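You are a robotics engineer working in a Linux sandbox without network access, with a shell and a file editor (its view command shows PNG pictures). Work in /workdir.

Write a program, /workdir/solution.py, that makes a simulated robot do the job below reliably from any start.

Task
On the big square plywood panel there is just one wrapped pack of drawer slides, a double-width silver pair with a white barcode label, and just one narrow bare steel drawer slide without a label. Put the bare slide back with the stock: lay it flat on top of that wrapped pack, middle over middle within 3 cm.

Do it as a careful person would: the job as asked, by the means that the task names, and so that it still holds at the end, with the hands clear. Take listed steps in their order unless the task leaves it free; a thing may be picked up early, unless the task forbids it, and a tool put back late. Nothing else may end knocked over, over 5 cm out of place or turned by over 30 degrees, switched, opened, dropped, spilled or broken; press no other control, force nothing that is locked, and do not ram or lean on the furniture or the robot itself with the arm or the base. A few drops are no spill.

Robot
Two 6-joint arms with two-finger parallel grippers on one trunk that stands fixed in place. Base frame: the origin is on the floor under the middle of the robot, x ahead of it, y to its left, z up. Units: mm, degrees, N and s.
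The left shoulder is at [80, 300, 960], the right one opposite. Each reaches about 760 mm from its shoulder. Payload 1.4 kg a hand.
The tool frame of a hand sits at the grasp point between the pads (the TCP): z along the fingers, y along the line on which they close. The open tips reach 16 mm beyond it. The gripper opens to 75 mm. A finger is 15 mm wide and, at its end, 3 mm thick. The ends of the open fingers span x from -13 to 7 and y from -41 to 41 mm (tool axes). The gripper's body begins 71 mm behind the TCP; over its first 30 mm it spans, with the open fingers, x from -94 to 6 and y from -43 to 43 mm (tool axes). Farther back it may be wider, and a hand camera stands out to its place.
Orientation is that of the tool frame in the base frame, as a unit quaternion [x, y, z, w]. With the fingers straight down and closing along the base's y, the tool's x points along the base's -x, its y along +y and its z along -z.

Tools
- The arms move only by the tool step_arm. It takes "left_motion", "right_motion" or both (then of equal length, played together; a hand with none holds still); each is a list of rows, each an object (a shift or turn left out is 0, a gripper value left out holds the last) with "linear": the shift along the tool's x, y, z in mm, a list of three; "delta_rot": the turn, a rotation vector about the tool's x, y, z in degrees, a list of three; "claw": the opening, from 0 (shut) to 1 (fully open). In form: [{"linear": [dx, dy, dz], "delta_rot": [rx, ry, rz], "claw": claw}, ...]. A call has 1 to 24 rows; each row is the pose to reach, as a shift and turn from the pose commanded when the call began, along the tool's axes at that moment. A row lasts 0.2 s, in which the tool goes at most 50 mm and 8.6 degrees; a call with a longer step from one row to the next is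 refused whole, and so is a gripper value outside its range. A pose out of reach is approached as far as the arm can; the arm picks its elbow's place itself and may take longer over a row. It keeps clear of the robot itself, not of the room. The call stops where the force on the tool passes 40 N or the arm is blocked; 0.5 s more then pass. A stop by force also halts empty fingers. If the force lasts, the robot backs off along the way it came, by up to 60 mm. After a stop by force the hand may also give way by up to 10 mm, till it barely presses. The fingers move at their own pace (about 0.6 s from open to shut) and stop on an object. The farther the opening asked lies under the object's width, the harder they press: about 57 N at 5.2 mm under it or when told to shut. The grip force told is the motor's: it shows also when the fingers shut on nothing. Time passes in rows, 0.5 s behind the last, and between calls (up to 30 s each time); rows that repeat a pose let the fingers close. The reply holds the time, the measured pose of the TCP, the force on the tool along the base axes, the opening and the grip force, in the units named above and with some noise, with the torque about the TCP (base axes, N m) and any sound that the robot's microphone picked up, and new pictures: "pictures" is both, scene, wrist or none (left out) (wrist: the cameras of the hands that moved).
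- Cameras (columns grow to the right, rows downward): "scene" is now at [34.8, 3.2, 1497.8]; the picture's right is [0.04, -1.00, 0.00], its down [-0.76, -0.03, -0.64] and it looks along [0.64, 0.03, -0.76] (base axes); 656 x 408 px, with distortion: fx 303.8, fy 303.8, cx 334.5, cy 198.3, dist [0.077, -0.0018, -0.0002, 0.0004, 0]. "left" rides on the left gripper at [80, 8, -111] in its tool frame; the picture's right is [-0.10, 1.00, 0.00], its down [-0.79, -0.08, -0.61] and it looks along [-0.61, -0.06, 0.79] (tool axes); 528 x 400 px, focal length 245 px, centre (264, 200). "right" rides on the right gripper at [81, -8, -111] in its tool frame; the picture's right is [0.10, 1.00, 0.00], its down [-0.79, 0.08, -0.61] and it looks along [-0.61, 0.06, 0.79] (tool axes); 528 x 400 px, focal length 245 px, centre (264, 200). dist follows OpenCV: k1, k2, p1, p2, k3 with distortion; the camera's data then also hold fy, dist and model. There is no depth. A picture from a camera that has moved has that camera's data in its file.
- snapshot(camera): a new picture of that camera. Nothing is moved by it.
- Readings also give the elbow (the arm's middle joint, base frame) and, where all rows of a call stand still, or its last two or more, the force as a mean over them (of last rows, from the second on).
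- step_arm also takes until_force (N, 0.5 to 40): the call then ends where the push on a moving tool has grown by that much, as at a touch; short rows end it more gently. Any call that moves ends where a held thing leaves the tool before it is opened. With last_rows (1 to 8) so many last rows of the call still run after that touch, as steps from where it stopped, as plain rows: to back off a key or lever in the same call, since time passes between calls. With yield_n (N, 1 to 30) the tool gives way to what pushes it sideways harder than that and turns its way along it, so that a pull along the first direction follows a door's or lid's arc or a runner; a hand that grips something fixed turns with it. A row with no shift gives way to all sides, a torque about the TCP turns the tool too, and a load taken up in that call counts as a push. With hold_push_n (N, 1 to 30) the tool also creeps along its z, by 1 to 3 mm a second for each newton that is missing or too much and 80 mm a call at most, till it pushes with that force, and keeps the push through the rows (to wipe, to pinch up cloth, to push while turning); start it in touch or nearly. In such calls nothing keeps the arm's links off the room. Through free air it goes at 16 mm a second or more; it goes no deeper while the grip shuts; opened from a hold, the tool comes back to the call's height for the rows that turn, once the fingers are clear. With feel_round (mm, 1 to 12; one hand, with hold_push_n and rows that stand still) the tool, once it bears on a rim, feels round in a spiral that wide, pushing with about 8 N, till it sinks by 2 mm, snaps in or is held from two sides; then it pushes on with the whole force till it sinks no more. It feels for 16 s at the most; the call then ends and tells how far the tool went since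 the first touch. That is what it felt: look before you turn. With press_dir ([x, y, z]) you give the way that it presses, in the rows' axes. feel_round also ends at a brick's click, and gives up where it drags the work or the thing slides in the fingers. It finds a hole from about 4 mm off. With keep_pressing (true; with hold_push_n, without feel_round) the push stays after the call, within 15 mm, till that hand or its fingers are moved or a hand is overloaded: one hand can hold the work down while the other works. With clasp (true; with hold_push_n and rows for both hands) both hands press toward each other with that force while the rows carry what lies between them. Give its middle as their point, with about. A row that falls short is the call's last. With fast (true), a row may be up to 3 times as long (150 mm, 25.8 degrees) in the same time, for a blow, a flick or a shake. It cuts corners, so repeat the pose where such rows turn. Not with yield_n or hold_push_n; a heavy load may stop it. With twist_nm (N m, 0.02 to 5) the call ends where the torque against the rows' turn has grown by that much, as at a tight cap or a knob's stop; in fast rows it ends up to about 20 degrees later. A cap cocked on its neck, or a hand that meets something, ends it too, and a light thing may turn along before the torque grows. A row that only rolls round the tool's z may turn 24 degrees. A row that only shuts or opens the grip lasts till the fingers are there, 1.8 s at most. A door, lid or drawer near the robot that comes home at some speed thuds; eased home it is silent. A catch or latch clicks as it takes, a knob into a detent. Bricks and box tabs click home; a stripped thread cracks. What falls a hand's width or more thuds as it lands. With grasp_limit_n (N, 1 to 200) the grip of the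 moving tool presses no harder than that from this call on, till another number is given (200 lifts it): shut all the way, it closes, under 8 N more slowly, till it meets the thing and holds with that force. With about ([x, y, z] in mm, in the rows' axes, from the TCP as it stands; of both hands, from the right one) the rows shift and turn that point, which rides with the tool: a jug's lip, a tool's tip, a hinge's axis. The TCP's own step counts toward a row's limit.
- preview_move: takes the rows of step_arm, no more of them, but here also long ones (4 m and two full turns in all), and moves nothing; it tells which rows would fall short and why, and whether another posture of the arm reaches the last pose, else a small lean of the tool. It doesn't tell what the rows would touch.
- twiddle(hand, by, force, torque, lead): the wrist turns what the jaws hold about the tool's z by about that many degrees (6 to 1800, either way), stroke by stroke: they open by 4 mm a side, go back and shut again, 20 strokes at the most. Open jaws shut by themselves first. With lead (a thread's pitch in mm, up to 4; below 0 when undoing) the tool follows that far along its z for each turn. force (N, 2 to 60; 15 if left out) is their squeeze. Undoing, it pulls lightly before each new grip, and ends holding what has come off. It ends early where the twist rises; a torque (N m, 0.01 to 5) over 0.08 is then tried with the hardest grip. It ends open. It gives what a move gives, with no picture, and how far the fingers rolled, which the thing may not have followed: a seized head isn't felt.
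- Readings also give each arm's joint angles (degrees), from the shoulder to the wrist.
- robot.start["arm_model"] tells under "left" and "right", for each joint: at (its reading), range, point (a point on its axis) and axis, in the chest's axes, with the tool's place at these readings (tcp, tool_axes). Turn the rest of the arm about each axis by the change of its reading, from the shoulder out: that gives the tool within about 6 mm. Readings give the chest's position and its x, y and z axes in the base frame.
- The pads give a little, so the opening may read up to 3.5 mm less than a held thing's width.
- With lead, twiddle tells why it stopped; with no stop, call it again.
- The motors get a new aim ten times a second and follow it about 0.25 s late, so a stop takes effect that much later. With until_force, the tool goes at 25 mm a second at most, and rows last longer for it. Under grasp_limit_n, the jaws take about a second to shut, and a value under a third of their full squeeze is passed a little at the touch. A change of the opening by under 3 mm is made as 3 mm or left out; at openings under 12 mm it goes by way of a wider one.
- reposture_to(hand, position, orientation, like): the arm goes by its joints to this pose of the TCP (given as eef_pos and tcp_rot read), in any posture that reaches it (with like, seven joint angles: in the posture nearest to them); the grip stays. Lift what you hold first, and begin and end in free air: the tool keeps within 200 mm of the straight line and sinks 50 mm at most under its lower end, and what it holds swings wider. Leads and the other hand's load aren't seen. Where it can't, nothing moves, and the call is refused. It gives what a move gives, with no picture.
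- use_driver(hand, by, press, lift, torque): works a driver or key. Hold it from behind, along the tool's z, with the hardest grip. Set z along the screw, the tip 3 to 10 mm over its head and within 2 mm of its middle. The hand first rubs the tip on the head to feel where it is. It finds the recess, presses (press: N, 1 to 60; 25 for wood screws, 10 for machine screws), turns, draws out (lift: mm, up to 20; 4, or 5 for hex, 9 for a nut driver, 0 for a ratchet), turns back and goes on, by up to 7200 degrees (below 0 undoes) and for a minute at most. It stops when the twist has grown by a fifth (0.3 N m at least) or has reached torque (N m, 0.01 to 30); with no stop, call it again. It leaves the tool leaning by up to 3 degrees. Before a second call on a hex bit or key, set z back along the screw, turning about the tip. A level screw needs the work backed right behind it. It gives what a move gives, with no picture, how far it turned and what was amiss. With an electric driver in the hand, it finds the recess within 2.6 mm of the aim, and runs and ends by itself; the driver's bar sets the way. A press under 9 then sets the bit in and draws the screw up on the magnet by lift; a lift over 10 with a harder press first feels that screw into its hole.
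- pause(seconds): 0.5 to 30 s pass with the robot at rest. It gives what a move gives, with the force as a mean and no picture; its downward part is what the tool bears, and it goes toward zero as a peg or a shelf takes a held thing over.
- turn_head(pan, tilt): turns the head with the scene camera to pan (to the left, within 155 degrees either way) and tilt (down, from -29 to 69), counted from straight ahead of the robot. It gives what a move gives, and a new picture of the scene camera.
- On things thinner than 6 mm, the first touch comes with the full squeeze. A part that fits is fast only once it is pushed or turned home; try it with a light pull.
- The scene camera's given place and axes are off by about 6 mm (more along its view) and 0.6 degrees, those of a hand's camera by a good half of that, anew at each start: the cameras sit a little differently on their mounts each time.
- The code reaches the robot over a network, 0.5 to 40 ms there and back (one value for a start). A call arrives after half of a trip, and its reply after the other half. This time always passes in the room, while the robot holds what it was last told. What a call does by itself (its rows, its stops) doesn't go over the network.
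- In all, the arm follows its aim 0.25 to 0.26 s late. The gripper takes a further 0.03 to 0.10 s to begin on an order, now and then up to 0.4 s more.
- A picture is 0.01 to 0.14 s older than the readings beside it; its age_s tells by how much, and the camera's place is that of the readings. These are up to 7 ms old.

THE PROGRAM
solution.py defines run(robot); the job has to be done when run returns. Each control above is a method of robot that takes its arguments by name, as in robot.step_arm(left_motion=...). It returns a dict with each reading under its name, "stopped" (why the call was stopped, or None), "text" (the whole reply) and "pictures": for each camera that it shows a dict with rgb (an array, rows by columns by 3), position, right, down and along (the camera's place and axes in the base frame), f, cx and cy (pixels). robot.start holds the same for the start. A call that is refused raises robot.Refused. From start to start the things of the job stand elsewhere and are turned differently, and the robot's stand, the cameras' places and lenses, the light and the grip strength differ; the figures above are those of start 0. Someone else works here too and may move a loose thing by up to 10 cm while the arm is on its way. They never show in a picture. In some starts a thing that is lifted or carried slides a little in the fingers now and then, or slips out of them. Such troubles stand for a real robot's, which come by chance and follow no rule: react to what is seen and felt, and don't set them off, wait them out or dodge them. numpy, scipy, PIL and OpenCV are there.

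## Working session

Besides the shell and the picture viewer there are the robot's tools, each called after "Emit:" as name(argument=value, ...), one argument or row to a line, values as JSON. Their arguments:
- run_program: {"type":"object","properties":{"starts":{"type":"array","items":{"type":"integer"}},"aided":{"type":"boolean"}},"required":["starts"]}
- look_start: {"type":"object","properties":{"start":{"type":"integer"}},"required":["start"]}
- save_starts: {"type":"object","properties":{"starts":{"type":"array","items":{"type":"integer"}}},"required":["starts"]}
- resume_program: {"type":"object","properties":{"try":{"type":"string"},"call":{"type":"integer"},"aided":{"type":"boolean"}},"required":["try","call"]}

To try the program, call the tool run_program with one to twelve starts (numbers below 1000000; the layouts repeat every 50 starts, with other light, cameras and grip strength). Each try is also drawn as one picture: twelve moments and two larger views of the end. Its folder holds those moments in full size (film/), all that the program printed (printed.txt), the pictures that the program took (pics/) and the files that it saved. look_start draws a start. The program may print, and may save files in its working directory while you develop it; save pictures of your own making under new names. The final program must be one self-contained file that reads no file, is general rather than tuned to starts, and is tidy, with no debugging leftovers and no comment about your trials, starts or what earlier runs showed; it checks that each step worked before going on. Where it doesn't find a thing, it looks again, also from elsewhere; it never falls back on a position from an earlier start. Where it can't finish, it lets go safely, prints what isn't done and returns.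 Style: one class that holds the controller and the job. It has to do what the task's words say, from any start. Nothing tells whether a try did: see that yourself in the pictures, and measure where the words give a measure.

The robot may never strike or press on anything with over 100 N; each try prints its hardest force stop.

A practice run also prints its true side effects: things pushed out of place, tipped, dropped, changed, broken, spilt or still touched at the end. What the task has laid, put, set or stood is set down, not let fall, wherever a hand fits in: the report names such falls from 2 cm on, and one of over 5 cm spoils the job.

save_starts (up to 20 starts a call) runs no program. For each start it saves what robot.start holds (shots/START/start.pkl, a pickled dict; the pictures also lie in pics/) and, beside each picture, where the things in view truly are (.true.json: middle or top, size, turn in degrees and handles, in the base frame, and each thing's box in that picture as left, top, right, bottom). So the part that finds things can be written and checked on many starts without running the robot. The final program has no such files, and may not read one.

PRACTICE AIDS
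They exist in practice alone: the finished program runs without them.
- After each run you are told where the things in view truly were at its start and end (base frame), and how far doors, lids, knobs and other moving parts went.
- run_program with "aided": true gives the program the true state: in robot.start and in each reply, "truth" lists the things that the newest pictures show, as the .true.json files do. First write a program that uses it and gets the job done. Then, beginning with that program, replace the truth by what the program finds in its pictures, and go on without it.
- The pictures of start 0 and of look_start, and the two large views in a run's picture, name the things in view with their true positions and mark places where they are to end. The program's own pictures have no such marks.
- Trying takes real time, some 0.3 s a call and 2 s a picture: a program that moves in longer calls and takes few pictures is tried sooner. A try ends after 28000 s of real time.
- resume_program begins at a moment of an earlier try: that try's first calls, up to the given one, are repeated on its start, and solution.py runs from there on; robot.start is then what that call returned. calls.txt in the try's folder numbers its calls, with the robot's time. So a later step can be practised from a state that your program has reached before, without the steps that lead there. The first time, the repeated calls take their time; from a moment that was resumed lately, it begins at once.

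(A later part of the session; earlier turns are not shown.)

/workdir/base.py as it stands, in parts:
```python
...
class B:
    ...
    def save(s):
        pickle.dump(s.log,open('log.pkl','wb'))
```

View /workdir/src/ends.png

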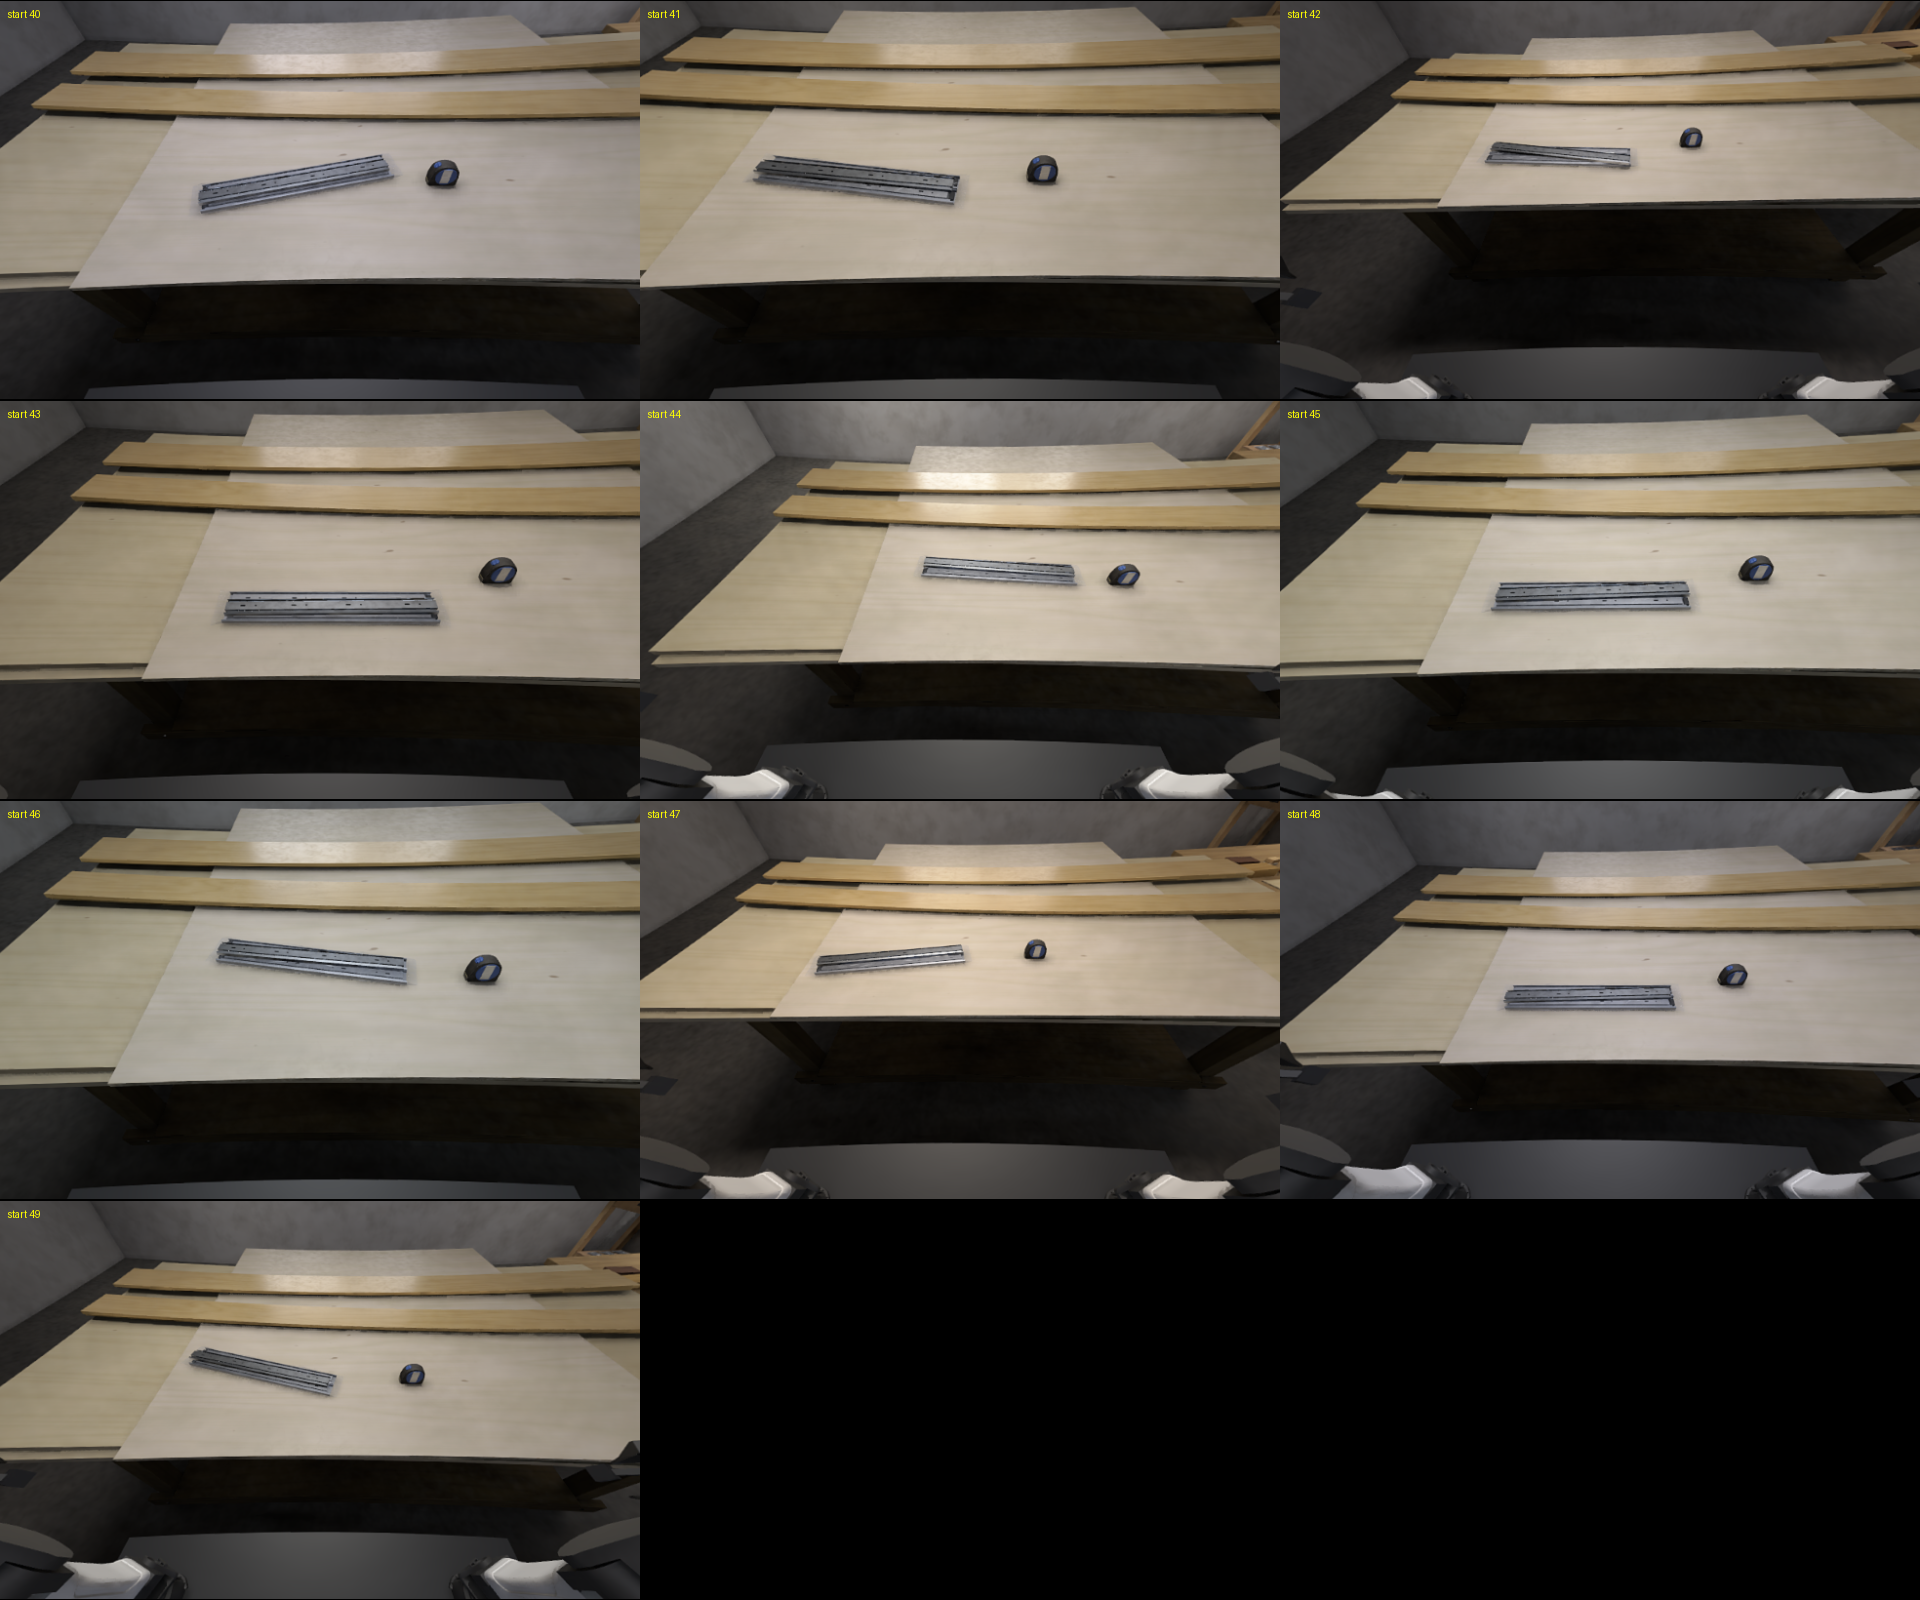

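View /workdir/runs/035_start42/film.png

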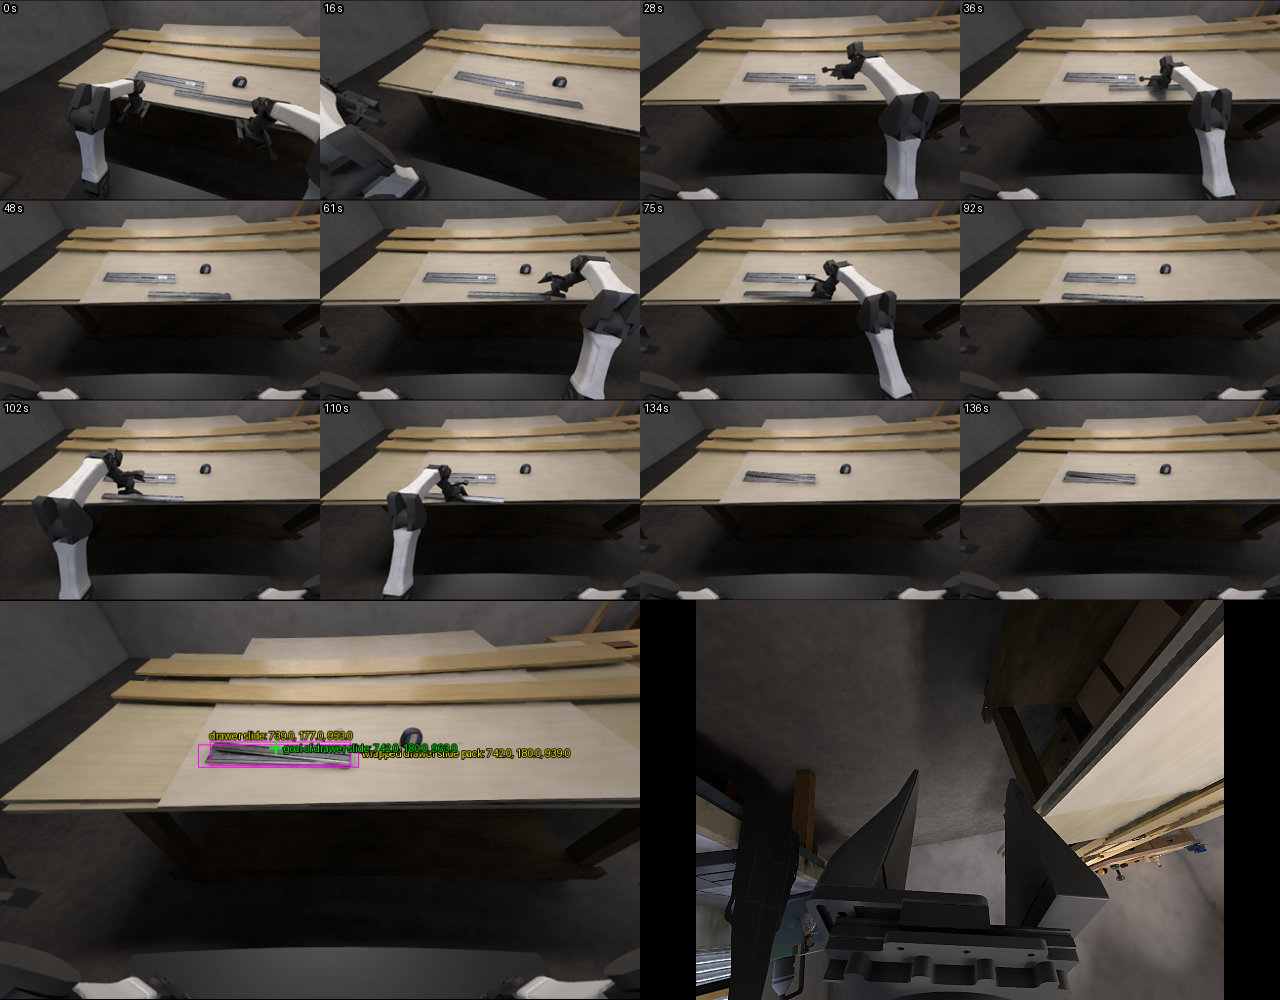

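Emit:
run_program(
  starts=[540,541,542,543,544,545,546,547,548,549,592,597],
)

```text
start 540: the program ran to its end; ended at 57 s after 27 calls; force stops 0; side effects: none; picture: runs/036_start540/film.png
truly, at the start (base frame, mm): drawer slide middle [429.0, -2.0, 938.0], turned 90.0 degrees; wrapped drawer slide pack middle [602.0, 79.0, 939.0], turned -76.0 degrees; slide middle rail middle [429.0, -2.0, 936.0], slid to -0.0 (shut 0.0, open 240.0); slide inner rail middle [429.0, -7.0, 942.0], slid to -0.0 (shut 0.0, open 240.0); tape measure middle [600.0, -300.0, 965.0], turned 90.0 degrees
truly, at the end (base frame, mm): drawer slide middle [601.0, 80.0, 953.0], turned 103.0 degrees; wrapped drawer slide pack middle [602.0, 79.0, 939.0], turned -76.0 degrees
truly, parts that move: slide middle rail slides from 0 (shut) to 240 (open) mm: -0 at the start, -0 to -0 on the way, 0 at the end; slide inner rail slides from 0 (shut) to 240 (open) mm: -0 at the start, -0 to -0 on the way, 0 at the end
Done: the slide lies on the pack, 3 mm from its middle.

start 541: the program ran to its end; ended at 133 s after 64 calls; force stops 0; side effects: none; picture: runs/036_start541/film.png
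truly, at the start (base frame, mm): drawer slide middle [457.0, -107.0, 938.0], turned 90.0 degrees; wrapped drawer slide pack middle [593.0, 272.0, 939.0], turned 81.0 degrees; slide inner rail middle [457.0, -112.0, 942.0], slid to -0.0 (shut 0.0, open 240.0); slide middle rail middle [457.0, -107.0, 936.0], slid to -0.0 (shut 0.0, open 240.0); tape measure middle [600.0, -200.0, 965.0], turned 90.0 degrees
truly, at the end (base frame, mm): drawer slide middle [591.0, 276.0, 953.0], turned 82.0 degrees; wrapped drawer slide pack middle [593.0, 272.0, 939.0], turned 81.0 degrees
truly, parts that move: slide inner rail slides from 0 (shut) to 240 (open) mm: -0 at the start, -0 to -0 on the way, 0 at the end; slide middle rail slides from 0 (shut) to 240 (open) mm: -0 at the start, -0 to -0 on the way, 0 at the end
Trying again: stopped in row 15 (left hand): the held thing left the tool; the commanded pose is now the measured one
Done: the slide lies on the pack, 4 mm from its middle.

start 542: the program ran to its end; ended at 205 s after 100 calls; force stops 0; side effects: none; picture: runs/036_start542/film.png
truly, at the start (base frame, mm): drawer slide middle [630.0, -142.0, 938.0], turned 90.0 degrees; wrapped drawer slide pack middle [742.0, 180.0, 939.0], turned -93.0 degrees; slide inner rail middle [630.0, -147.0, 942.0], slid to -0.0 (shut 0.0, open 240.0); slide middle rail middle [630.0, -142.0, 936.0], slid to -0.0 (shut 0.0, open 240.0); tape measure middle [800.0, -300.0, 965.0], turned 90.0 degrees
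truly, at the end (base frame, mm): drawer slide middle [732.0, 176.0, 953.0], turned 85.0 degrees; wrapped drawer slide pack middle [742.0, 180.0, 939.0], turned -93.0 degrees
truly, parts that move: slide inner rail slides from 0 (shut) to 240 (open) mm: -0 at the start, -0 to 0.1 on the way, 0 at the end; slide middle rail slides from 0 (shut) to 240 (open) mm: -0 at the start, -0 to 0.1 on the way, 0 at the end
Trying again: stopped in row 1 (left hand): the held thing left the tool; the commanded pose is now the measured one
Done: the slide lies on the pack, 10 mm from its middle.

start 543: the program ran to its end; ended at 53 s after 27 calls; force stops 0; side effects: none; picture: runs/036_start543/film.png
truly, at the start (base frame, mm): drawer slide middle [366.0, -144.0, 938.0], turned 90.0 degrees; wrapped drawer slide pack middle [498.0, -16.0, 939.0], turned 90.0 degrees; slide inner rail middle [366.0, -149.0, 942.0], slid to -0.0 (shut 0.0, open 240.0); slide middle rail middle [366.0, -144.0, 936.0], slid to -0.0 (shut 0.0, open 240.0); tape measure middle [600.0, -450.0, 965.0], turned 90.0 degrees
truly, at the end (base frame, mm): drawer slide middle [495.0, -18.0, 953.0], turned 90.0 degrees; wrapped drawer slide pack middle [498.0, -16.0, 939.0], turned 90.0 degrees; tape measure middle [600.0, -450.0, 965.0], turned 90.0 degrees
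truly, parts that move: slide inner rail slides from 0 (shut) to 240 (open) mm: -0 at the start, -0 to -0 on the way, 0 at the end; slide middle rail slides from 0 (shut) to 240 (open) mm: -0 at the start, -0 to -0 on the way, 0 at the end
Done: the slide lies on the pack, 7 mm from its middle.

start 544: the program ran to its end; ended at 55 s after 26 calls; force stops 0; side effects: none; picture: runs/036_start544/film.png
truly, at the start (base frame, mm): drawer slide middle [371.0, -236.0, 938.0], turned 90.0 degrees; wrapped drawer slide pack middle [646.0, -108.0, 939.0], turned -94.0 degrees; slide inner rail middle [371.0, -241.0, 942.0], slid to -0.0 (shut 0.0, open 240.0); slide middle rail middle [371.0, -236.0, 936.0], slid to -0.0 (shut 0.0, open 240.0); tape measure middle [600.0, -500.0, 965.0], turned 90.0 degrees
truly, at the end (base frame, mm): drawer slide middle [647.0, -102.0, 953.0], turned 85.0 degrees; wrapped drawer slide pack middle [646.0, -108.0, 939.0], turned -94.0 degrees; tape measure middle [600.0, -500.0, 965.0], turned 90.0 degrees
truly, parts that move: slide inner rail slides from 0 (shut) to 240 (open) mm: -0 at the start, -0 to -0 on the way, 0 at the end; slide middle rail slides from 0 (shut) to 240 (open) mm: -0 at the start, -0 to -0 on the way, 0 at the end
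Done: the slide lies on the pack, 6 mm from its middle.

start 545: the program ran to its end; ended at 55 s after 25 calls; force stops 0; side effects: none; picture: runs/036_start545/film.png
truly, at the start (base frame, mm): drawer slide middle [428.0, -180.0, 938.0], turned 90.0 degrees; wrapped drawer slide pack middle [530.0, 50.0, 939.0], turned 90.0 degrees; slide inner rail middle [428.0, -185.0, 942.0], slid to -0.0 (shut 0.0, open 240.0); slide middle rail middle [428.0, -180.0, 936.0], slid to -0.0 (shut 0.0, open 240.0); tape measure middle [600.0, -400.0, 965.0], turned 90.0 degrees
truly, at the end (base frame, mm): drawer slide middle [524.0, 48.0, 953.0], turned 92.0 degrees; wrapped drawer slide pack middle [530.0, 50.0, 939.0], turned 90.0 degrees; tape measure middle [600.0, -400.0, 965.0], turned 90.0 degrees
truly, parts that move: slide inner rail slides from 0 (shut) to 240 (open) mm: -0 at the start, -0 to -0 on the way, 0 at the end; slide middle rail slides from 0 (shut) to 240 (open) mm: -0 at the start, -0 to -0 on the way, 0 at the end
Done: the slide lies on the pack, 5 mm from its middle.

start 546: the program ran to its end; ended at 58 s after 27 calls; force stops 0; side effects: none; picture: runs/036_start546/film.png
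truly, at the start (base frame, mm): drawer slide middle [453.0, -131.0, 938.0], turned 90.0 degrees; wrapped drawer slide pack middle [664.0, 33.0, 939.0], turned -100.0 degrees; tape measure middle [600.0, -400.0, 965.0], turned 90.0 degrees; slide inner rail middle [453.0, -136.0, 942.0], slid to -0.0 (shut 0.0, open 240.0); slide middle rail middle [453.0, -131.0, 936.0], slid to -0.0 (shut 0.0, open 240.0)
truly, at the end (base frame, mm): drawer slide middle [663.0, 36.0, 953.0], turned 82.0 degrees; wrapped drawer slide pack middle [664.0, 33.0, 939.0], turned -100.0 degrees; tape measure middle [600.0, -400.0, 965.0], turned 90.0 degrees
truly, parts that move: slide inner rail slides from 0 (shut) to 240 (open) mm: -0 at the start, -0 to -0 on the way, 0 at the end; slide middle rail slides from 0 (shut) to 240 (open) mm: -0 at the start, -0 to -0 on the way, 0 at the end
Done: the slide lies on the pack, 5 mm from its middle.

start 547: the program ran to its end; ended at 140 s after 62 calls; force stops 0; side effects: none; picture: runs/036_start547/film.png
truly, at the start (base frame, mm): drawer slide middle [562.0, -67.0, 938.0], turned 90.0 degrees; wrapped drawer slide pack middle [721.0, 267.0, 939.0], turned -82.0 degrees; slide inner rail middle [562.0, -72.0, 942.0], slid to -0.0 (shut 0.0, open 240.0); slide middle rail middle [562.0, -67.0, 936.0], slid to 0.0 (shut 0.0, open 240.0)
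truly, at the end (base frame, mm): drawer slide middle [735.0, 278.0, 953.0], turned 99.0 degrees; wrapped drawer slide pack middle [721.0, 267.0, 939.0], turned -82.0 degrees
truly, parts that move: slide inner rail slides from 0 (shut) to 240 (open) mm: -0 at the start, -0 to -0 on the way, 0 at the end; slide middle rail slides from 0 (shut) to 240 (open) mm: 0 at the start, 0 to 0 on the way, 0 at the end
Trying again: stopped in row 7 (right hand): the held thing left the tool; the commanded pose is now the measured one
Done: the slide lies on the pack, 14 mm from its middle.

start 548: the program ran to its end; ended at 89 s after 47 calls; force stops 0; side effects: none; picture: runs/036_start548/film.png
truly, at the start (base frame, mm): drawer slide middle [432.0, -121.0, 938.0], turned 90.0 degrees; wrapped drawer slide pack middle [530.0, 50.0, 939.0], turned 90.0 degrees; tape measure middle [600.0, -400.0, 965.0], turned 90.0 degrees; slide inner rail middle [432.0, -126.0, 942.0], slid to -0.0 (shut 0.0, open 240.0); slide middle rail middle [432.0, -121.0, 936.0], slid to 0.0 (shut 0.0, open 240.0)
truly, at the end (base frame, mm): drawer slide middle [529.0, 50.0, 953.0], turned 91.0 degrees; wrapped drawer slide pack middle [530.0, 50.0, 939.0], turned 90.0 degrees; tape measure middle [600.0, -400.0, 965.0], turned 90.0 degrees
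truly, parts that move: slide inner rail slides from 0 (shut) to 240 (open) mm: -0 at the start, -0 to -0 on the way, 0 at the end; slide middle rail slides from 0 (shut) to 240 (open) mm: 0 at the start, 0 to 0 on the way, 0 at the end
Done: the slide lies on the pack, 2 mm from its middle.

start 549: the program ran to its end; ended at 61 s after 28 calls; force stops 0; side effects: none; picture: runs/036_start549/film.png
truly, at the start (base frame, mm): drawer slide middle [384.0, -148.0, 938.0], turned 90.0 degrees; wrapped drawer slide pack middle [641.0, 210.0, 939.0], turned -106.0 degrees; slide inner rail middle [384.0, -153.0, 942.0], slid to -0.0 (shut 0.0, open 240.0); slide middle rail middle [384.0, -148.0, 936.0], slid to 0.0 (shut 0.0, open 240.0); tape measure middle [600.0, -300.0, 965.0], turned 90.0 degrees
truly, at the end (base frame, mm): drawer slide middle [641.0, 223.0, 953.0], turned 75.0 degrees; wrapped drawer slide pack middle [641.0, 210.0, 939.0], turned -106.0 degrees
truly, parts that move: slide inner rail slides from 0 (shut) to 240 (open) mm: -0 at the start, -0 to -0 on the way, 0 at the end; slide middle rail slides from 0 (shut) to 240 (open) mm: 0 at the start, 0 to 0 on the way, 0 at the end
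Done: the slide lies on the pack, 15 mm from its middle.

start 592: the program ran to its end; ended at 185 s after 93 calls; force stops 0; side effects: none; picture: runs/036_start592/film.png
truly, at the start (base frame, mm): drawer slide middle [630.0, -142.0, 938.0], turned 90.0 degrees; wrapped drawer slide pack middle [742.0, 180.0, 939.0], turned -93.0 degrees; slide inner rail middle [630.0, -147.0, 942.0], slid to -0.0 (shut 0.0, open 240.0); slide middle rail middle [630.0, -142.0, 936.0], slid to -0.0 (shut 0.0, open 240.0); tape measure middle [800.0, -300.0, 965.0], turned 90.0 degrees
truly, at the end (base frame, mm): drawer slide middle [754.0, 178.0, 953.0], turned 79.0 degrees; wrapped drawer slide pack middle [742.0, 180.0, 939.0], turned -93.0 degrees
truly, parts that move: slide inner rail slides from 0 (shut) to 240 (open) mm: -0 at the start, -0 to -0 on the way, 0 at the end; slide middle rail slides from 0 (shut) to 240 (open) mm: -0 at the start, -0 to -0 on the way, 0 at the end
Done: the slide lies on the pack, 3 mm from its middle.

start 597: the program ran to its end; ended at 140 s after 68 calls; force stops 0; side effects: none; picture: runs/036_start597/film.png
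truly, at the start (base frame, mm): drawer slide middle [562.0, -67.0, 938.0], turned 90.0 degrees; wrapped drawer slide pack middle [721.0, 267.0, 939.0], turned -82.0 degrees; slide inner rail middle [562.0, -72.0, 942.0], slid to -0.0 (shut 0.0, open 240.0); slide middle rail middle [562.0, -67.0, 936.0], slid to 0.0 (shut 0.0, open 240.0)
truly, at the end (base frame, mm): drawer slide middle [724.0, 270.0, 953.0], turned 99.0 degrees; wrapped drawer slide pack middle [721.0, 267.0, 939.0], turned -82.0 degrees
truly, parts that move: slide inner rail slides from 0 (shut) to 240 (open) mm: -0 at the start, -0 to -0 on the way, 0 at the end; slide middle rail slides from 0 (shut) to 240 (open) mm: 0 at the start, 0 to 0 on the way, 0 at the end
Done: the slide lies on the pack, 0 mm from its middle.
```

```bash
cd /workdir; python - <<'E'
from PIL import Image, ImageDraw
import glob
W,H=480,300
runs=sorted(glob.glob('runs/036_start*'))+sorted(glob.glob('runs/033_start*'))
sheet=Image.new('RGB',(W*4,H*6))
for k,r in enumerate(runs):
    f=sorted(glob.glob(r+'/film/*.png'))[-1]
    im=Image.open(f).convert('RGB').resize((W,H))
    ImageDraw.Draw(im).text((8,8),r[9:],fill=(255,255,0))
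    sheet.paste(im,((k%4)*W,(k//4)*H))
sheet.save('/workdir/src/ends2.png')
E
grep -c "left the tool" runs/03[356]_*/printed.txt | grep -v ":0"; cmp solution.py runs/036_start597/solution.py && echo "solution.py is the tested file"
```

```text
runs/033_start413/printed.txt:4
runs/033_start438/printed.txt:2
runs/036_start541/printed.txt:1
runs/036_start542/printed.txt:1
runs/036_start547/printed.txt:1
solution.py is the tested file
```

View /workdir/src/ends2.png

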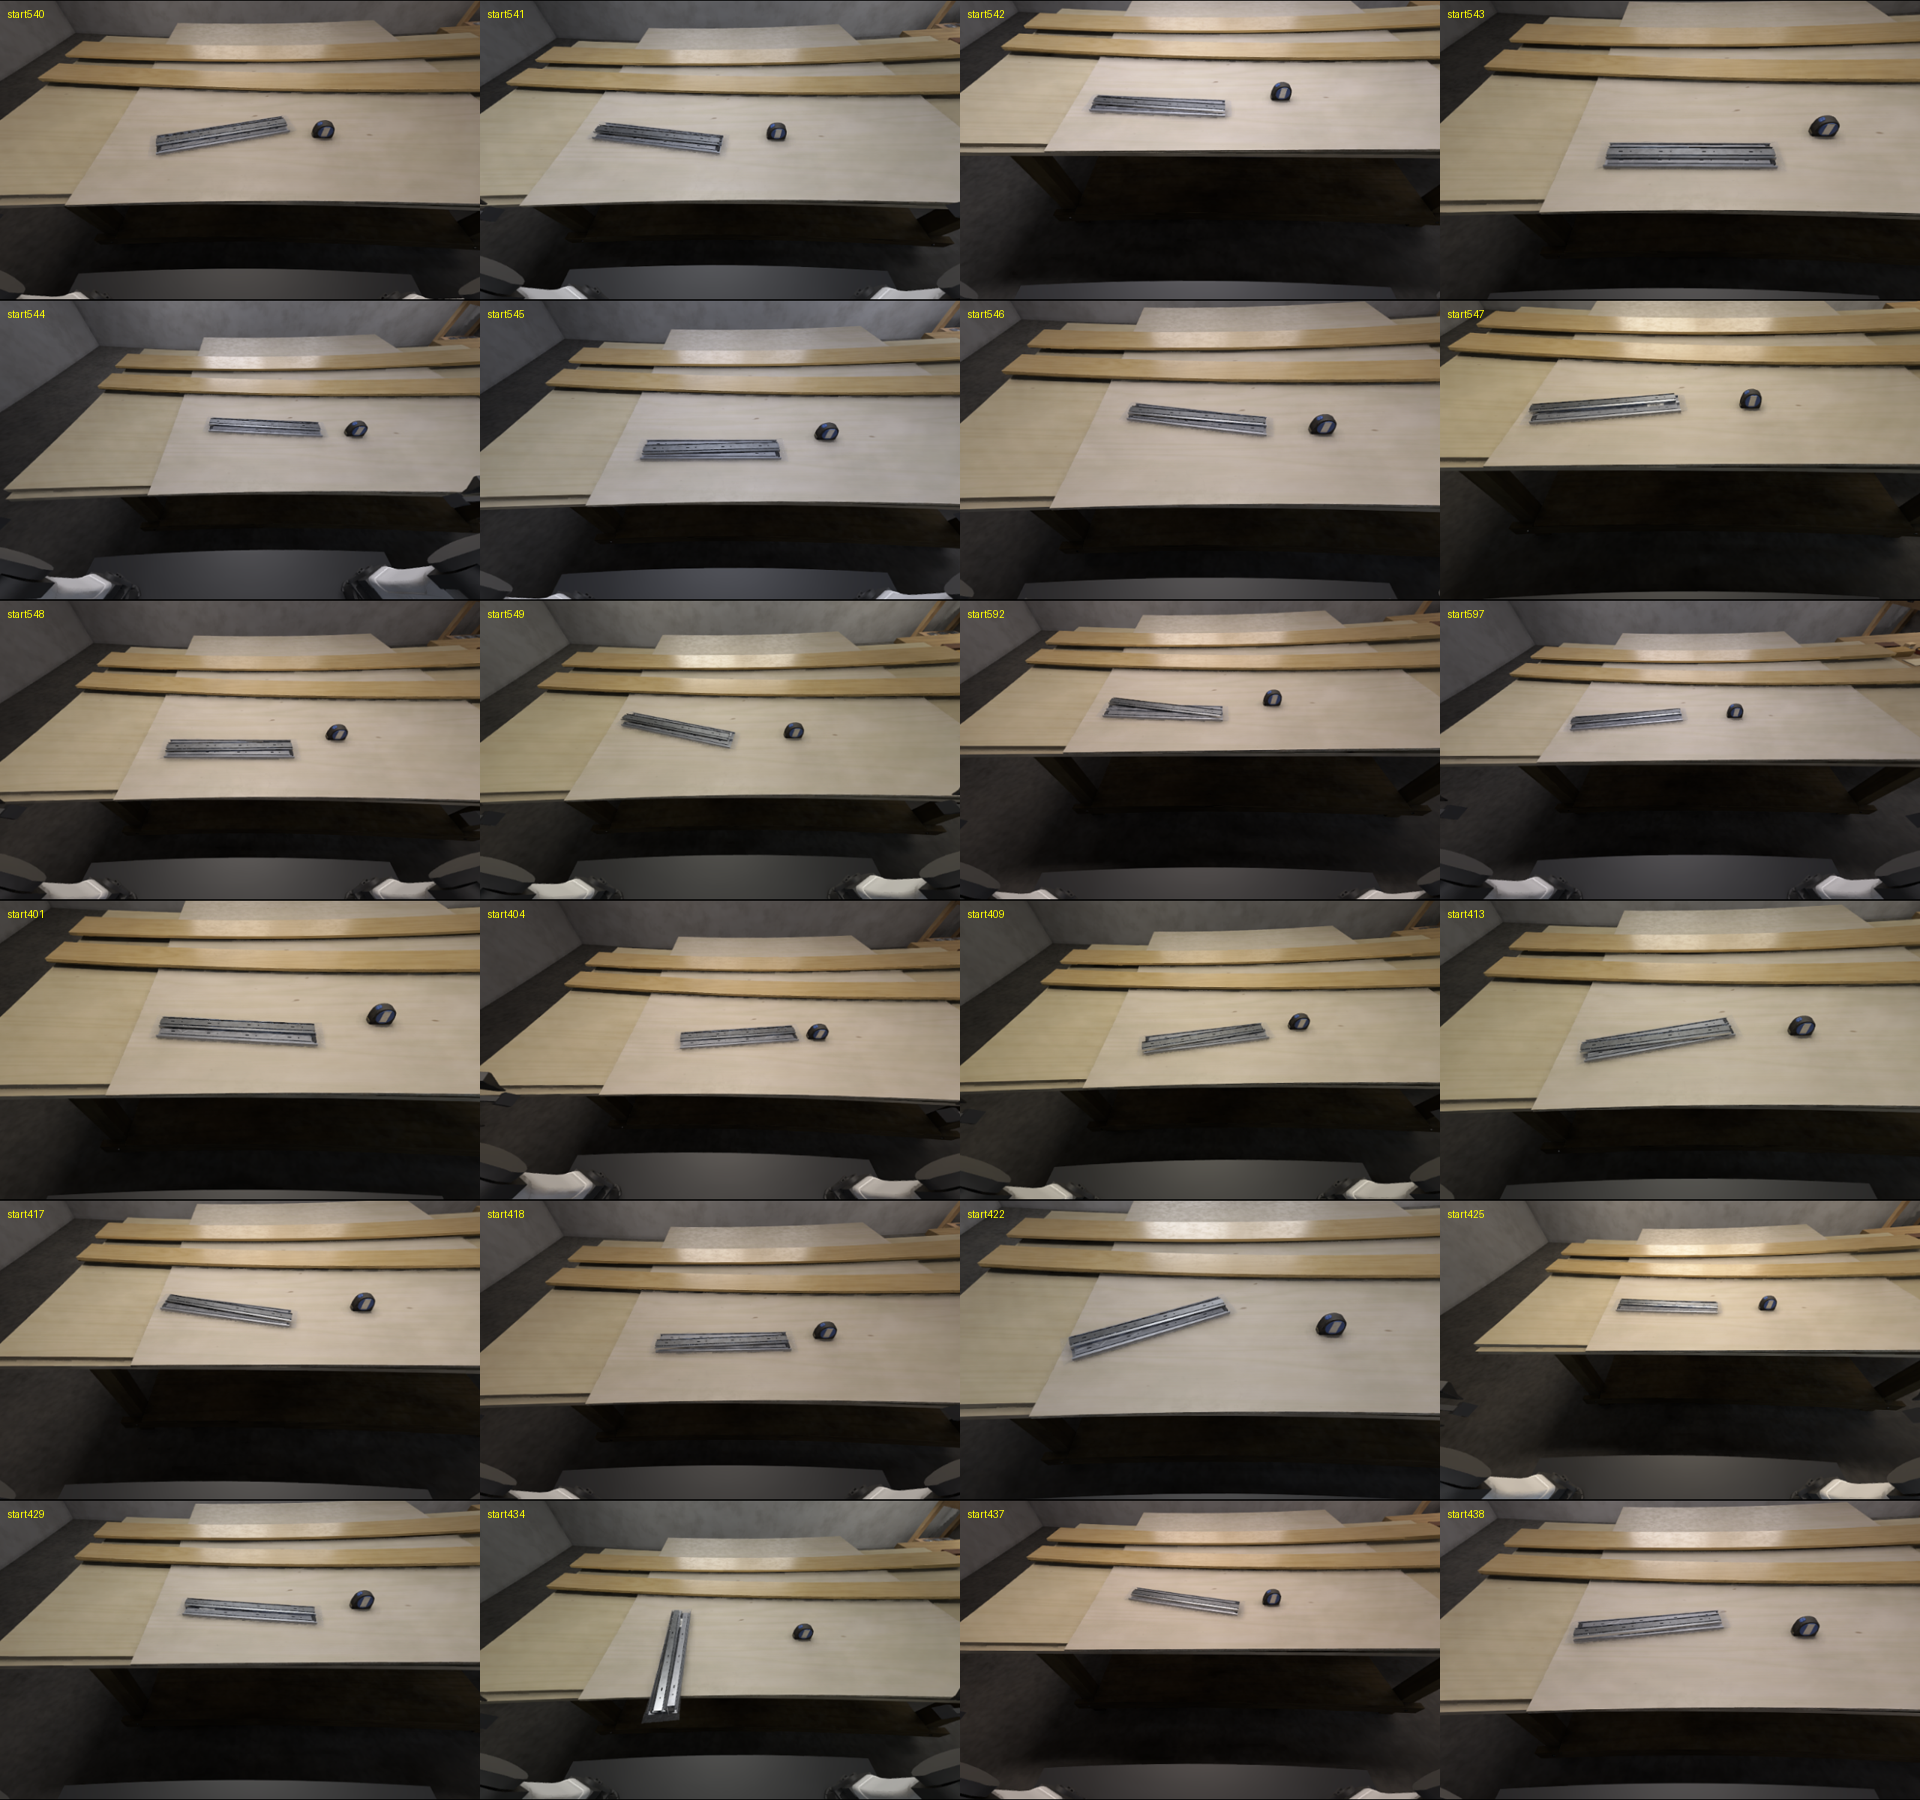

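View /workdir/runs/036_start542/film.png

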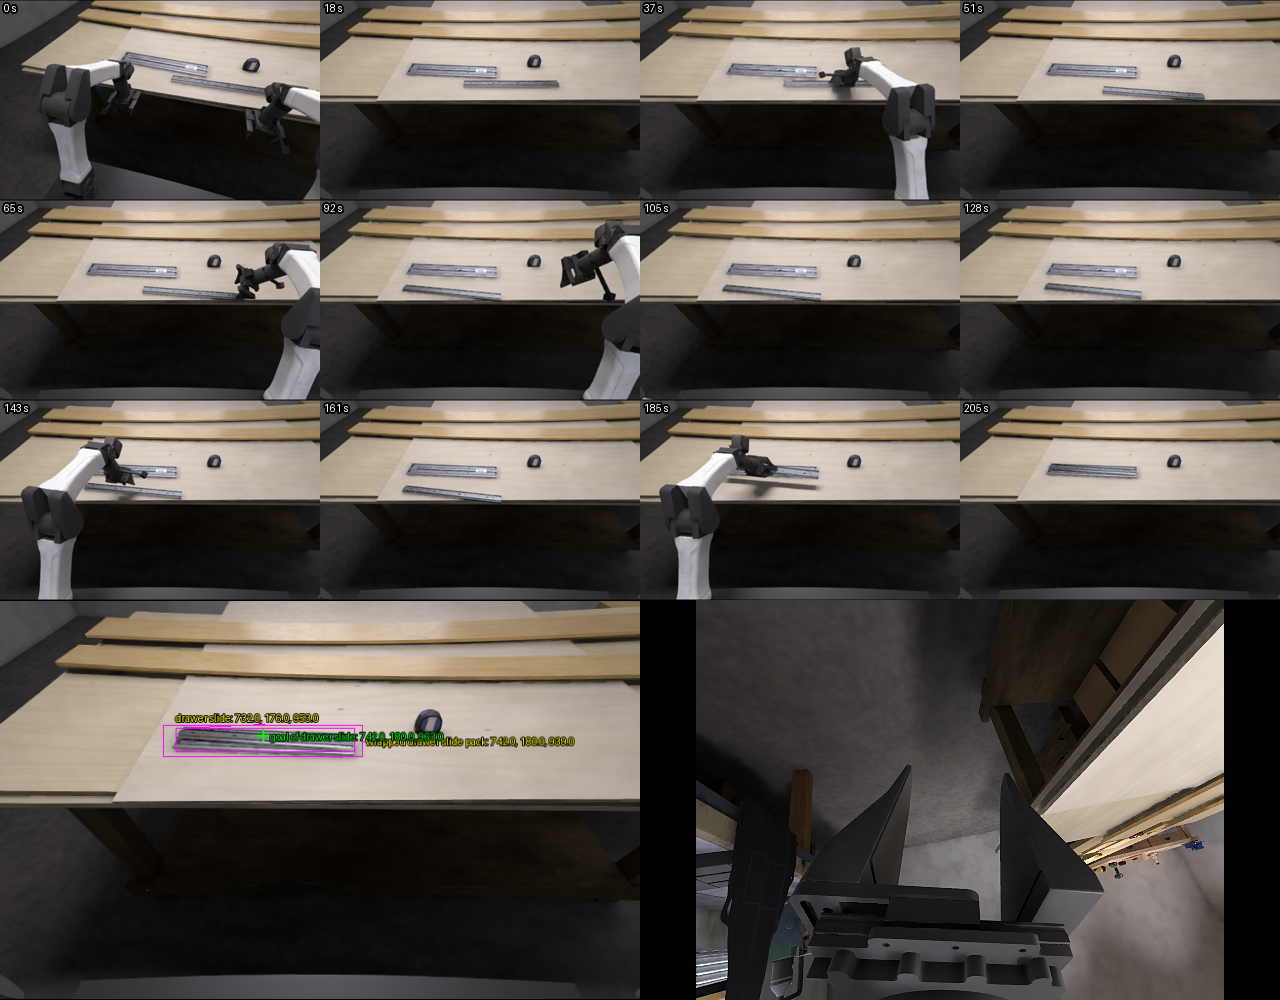

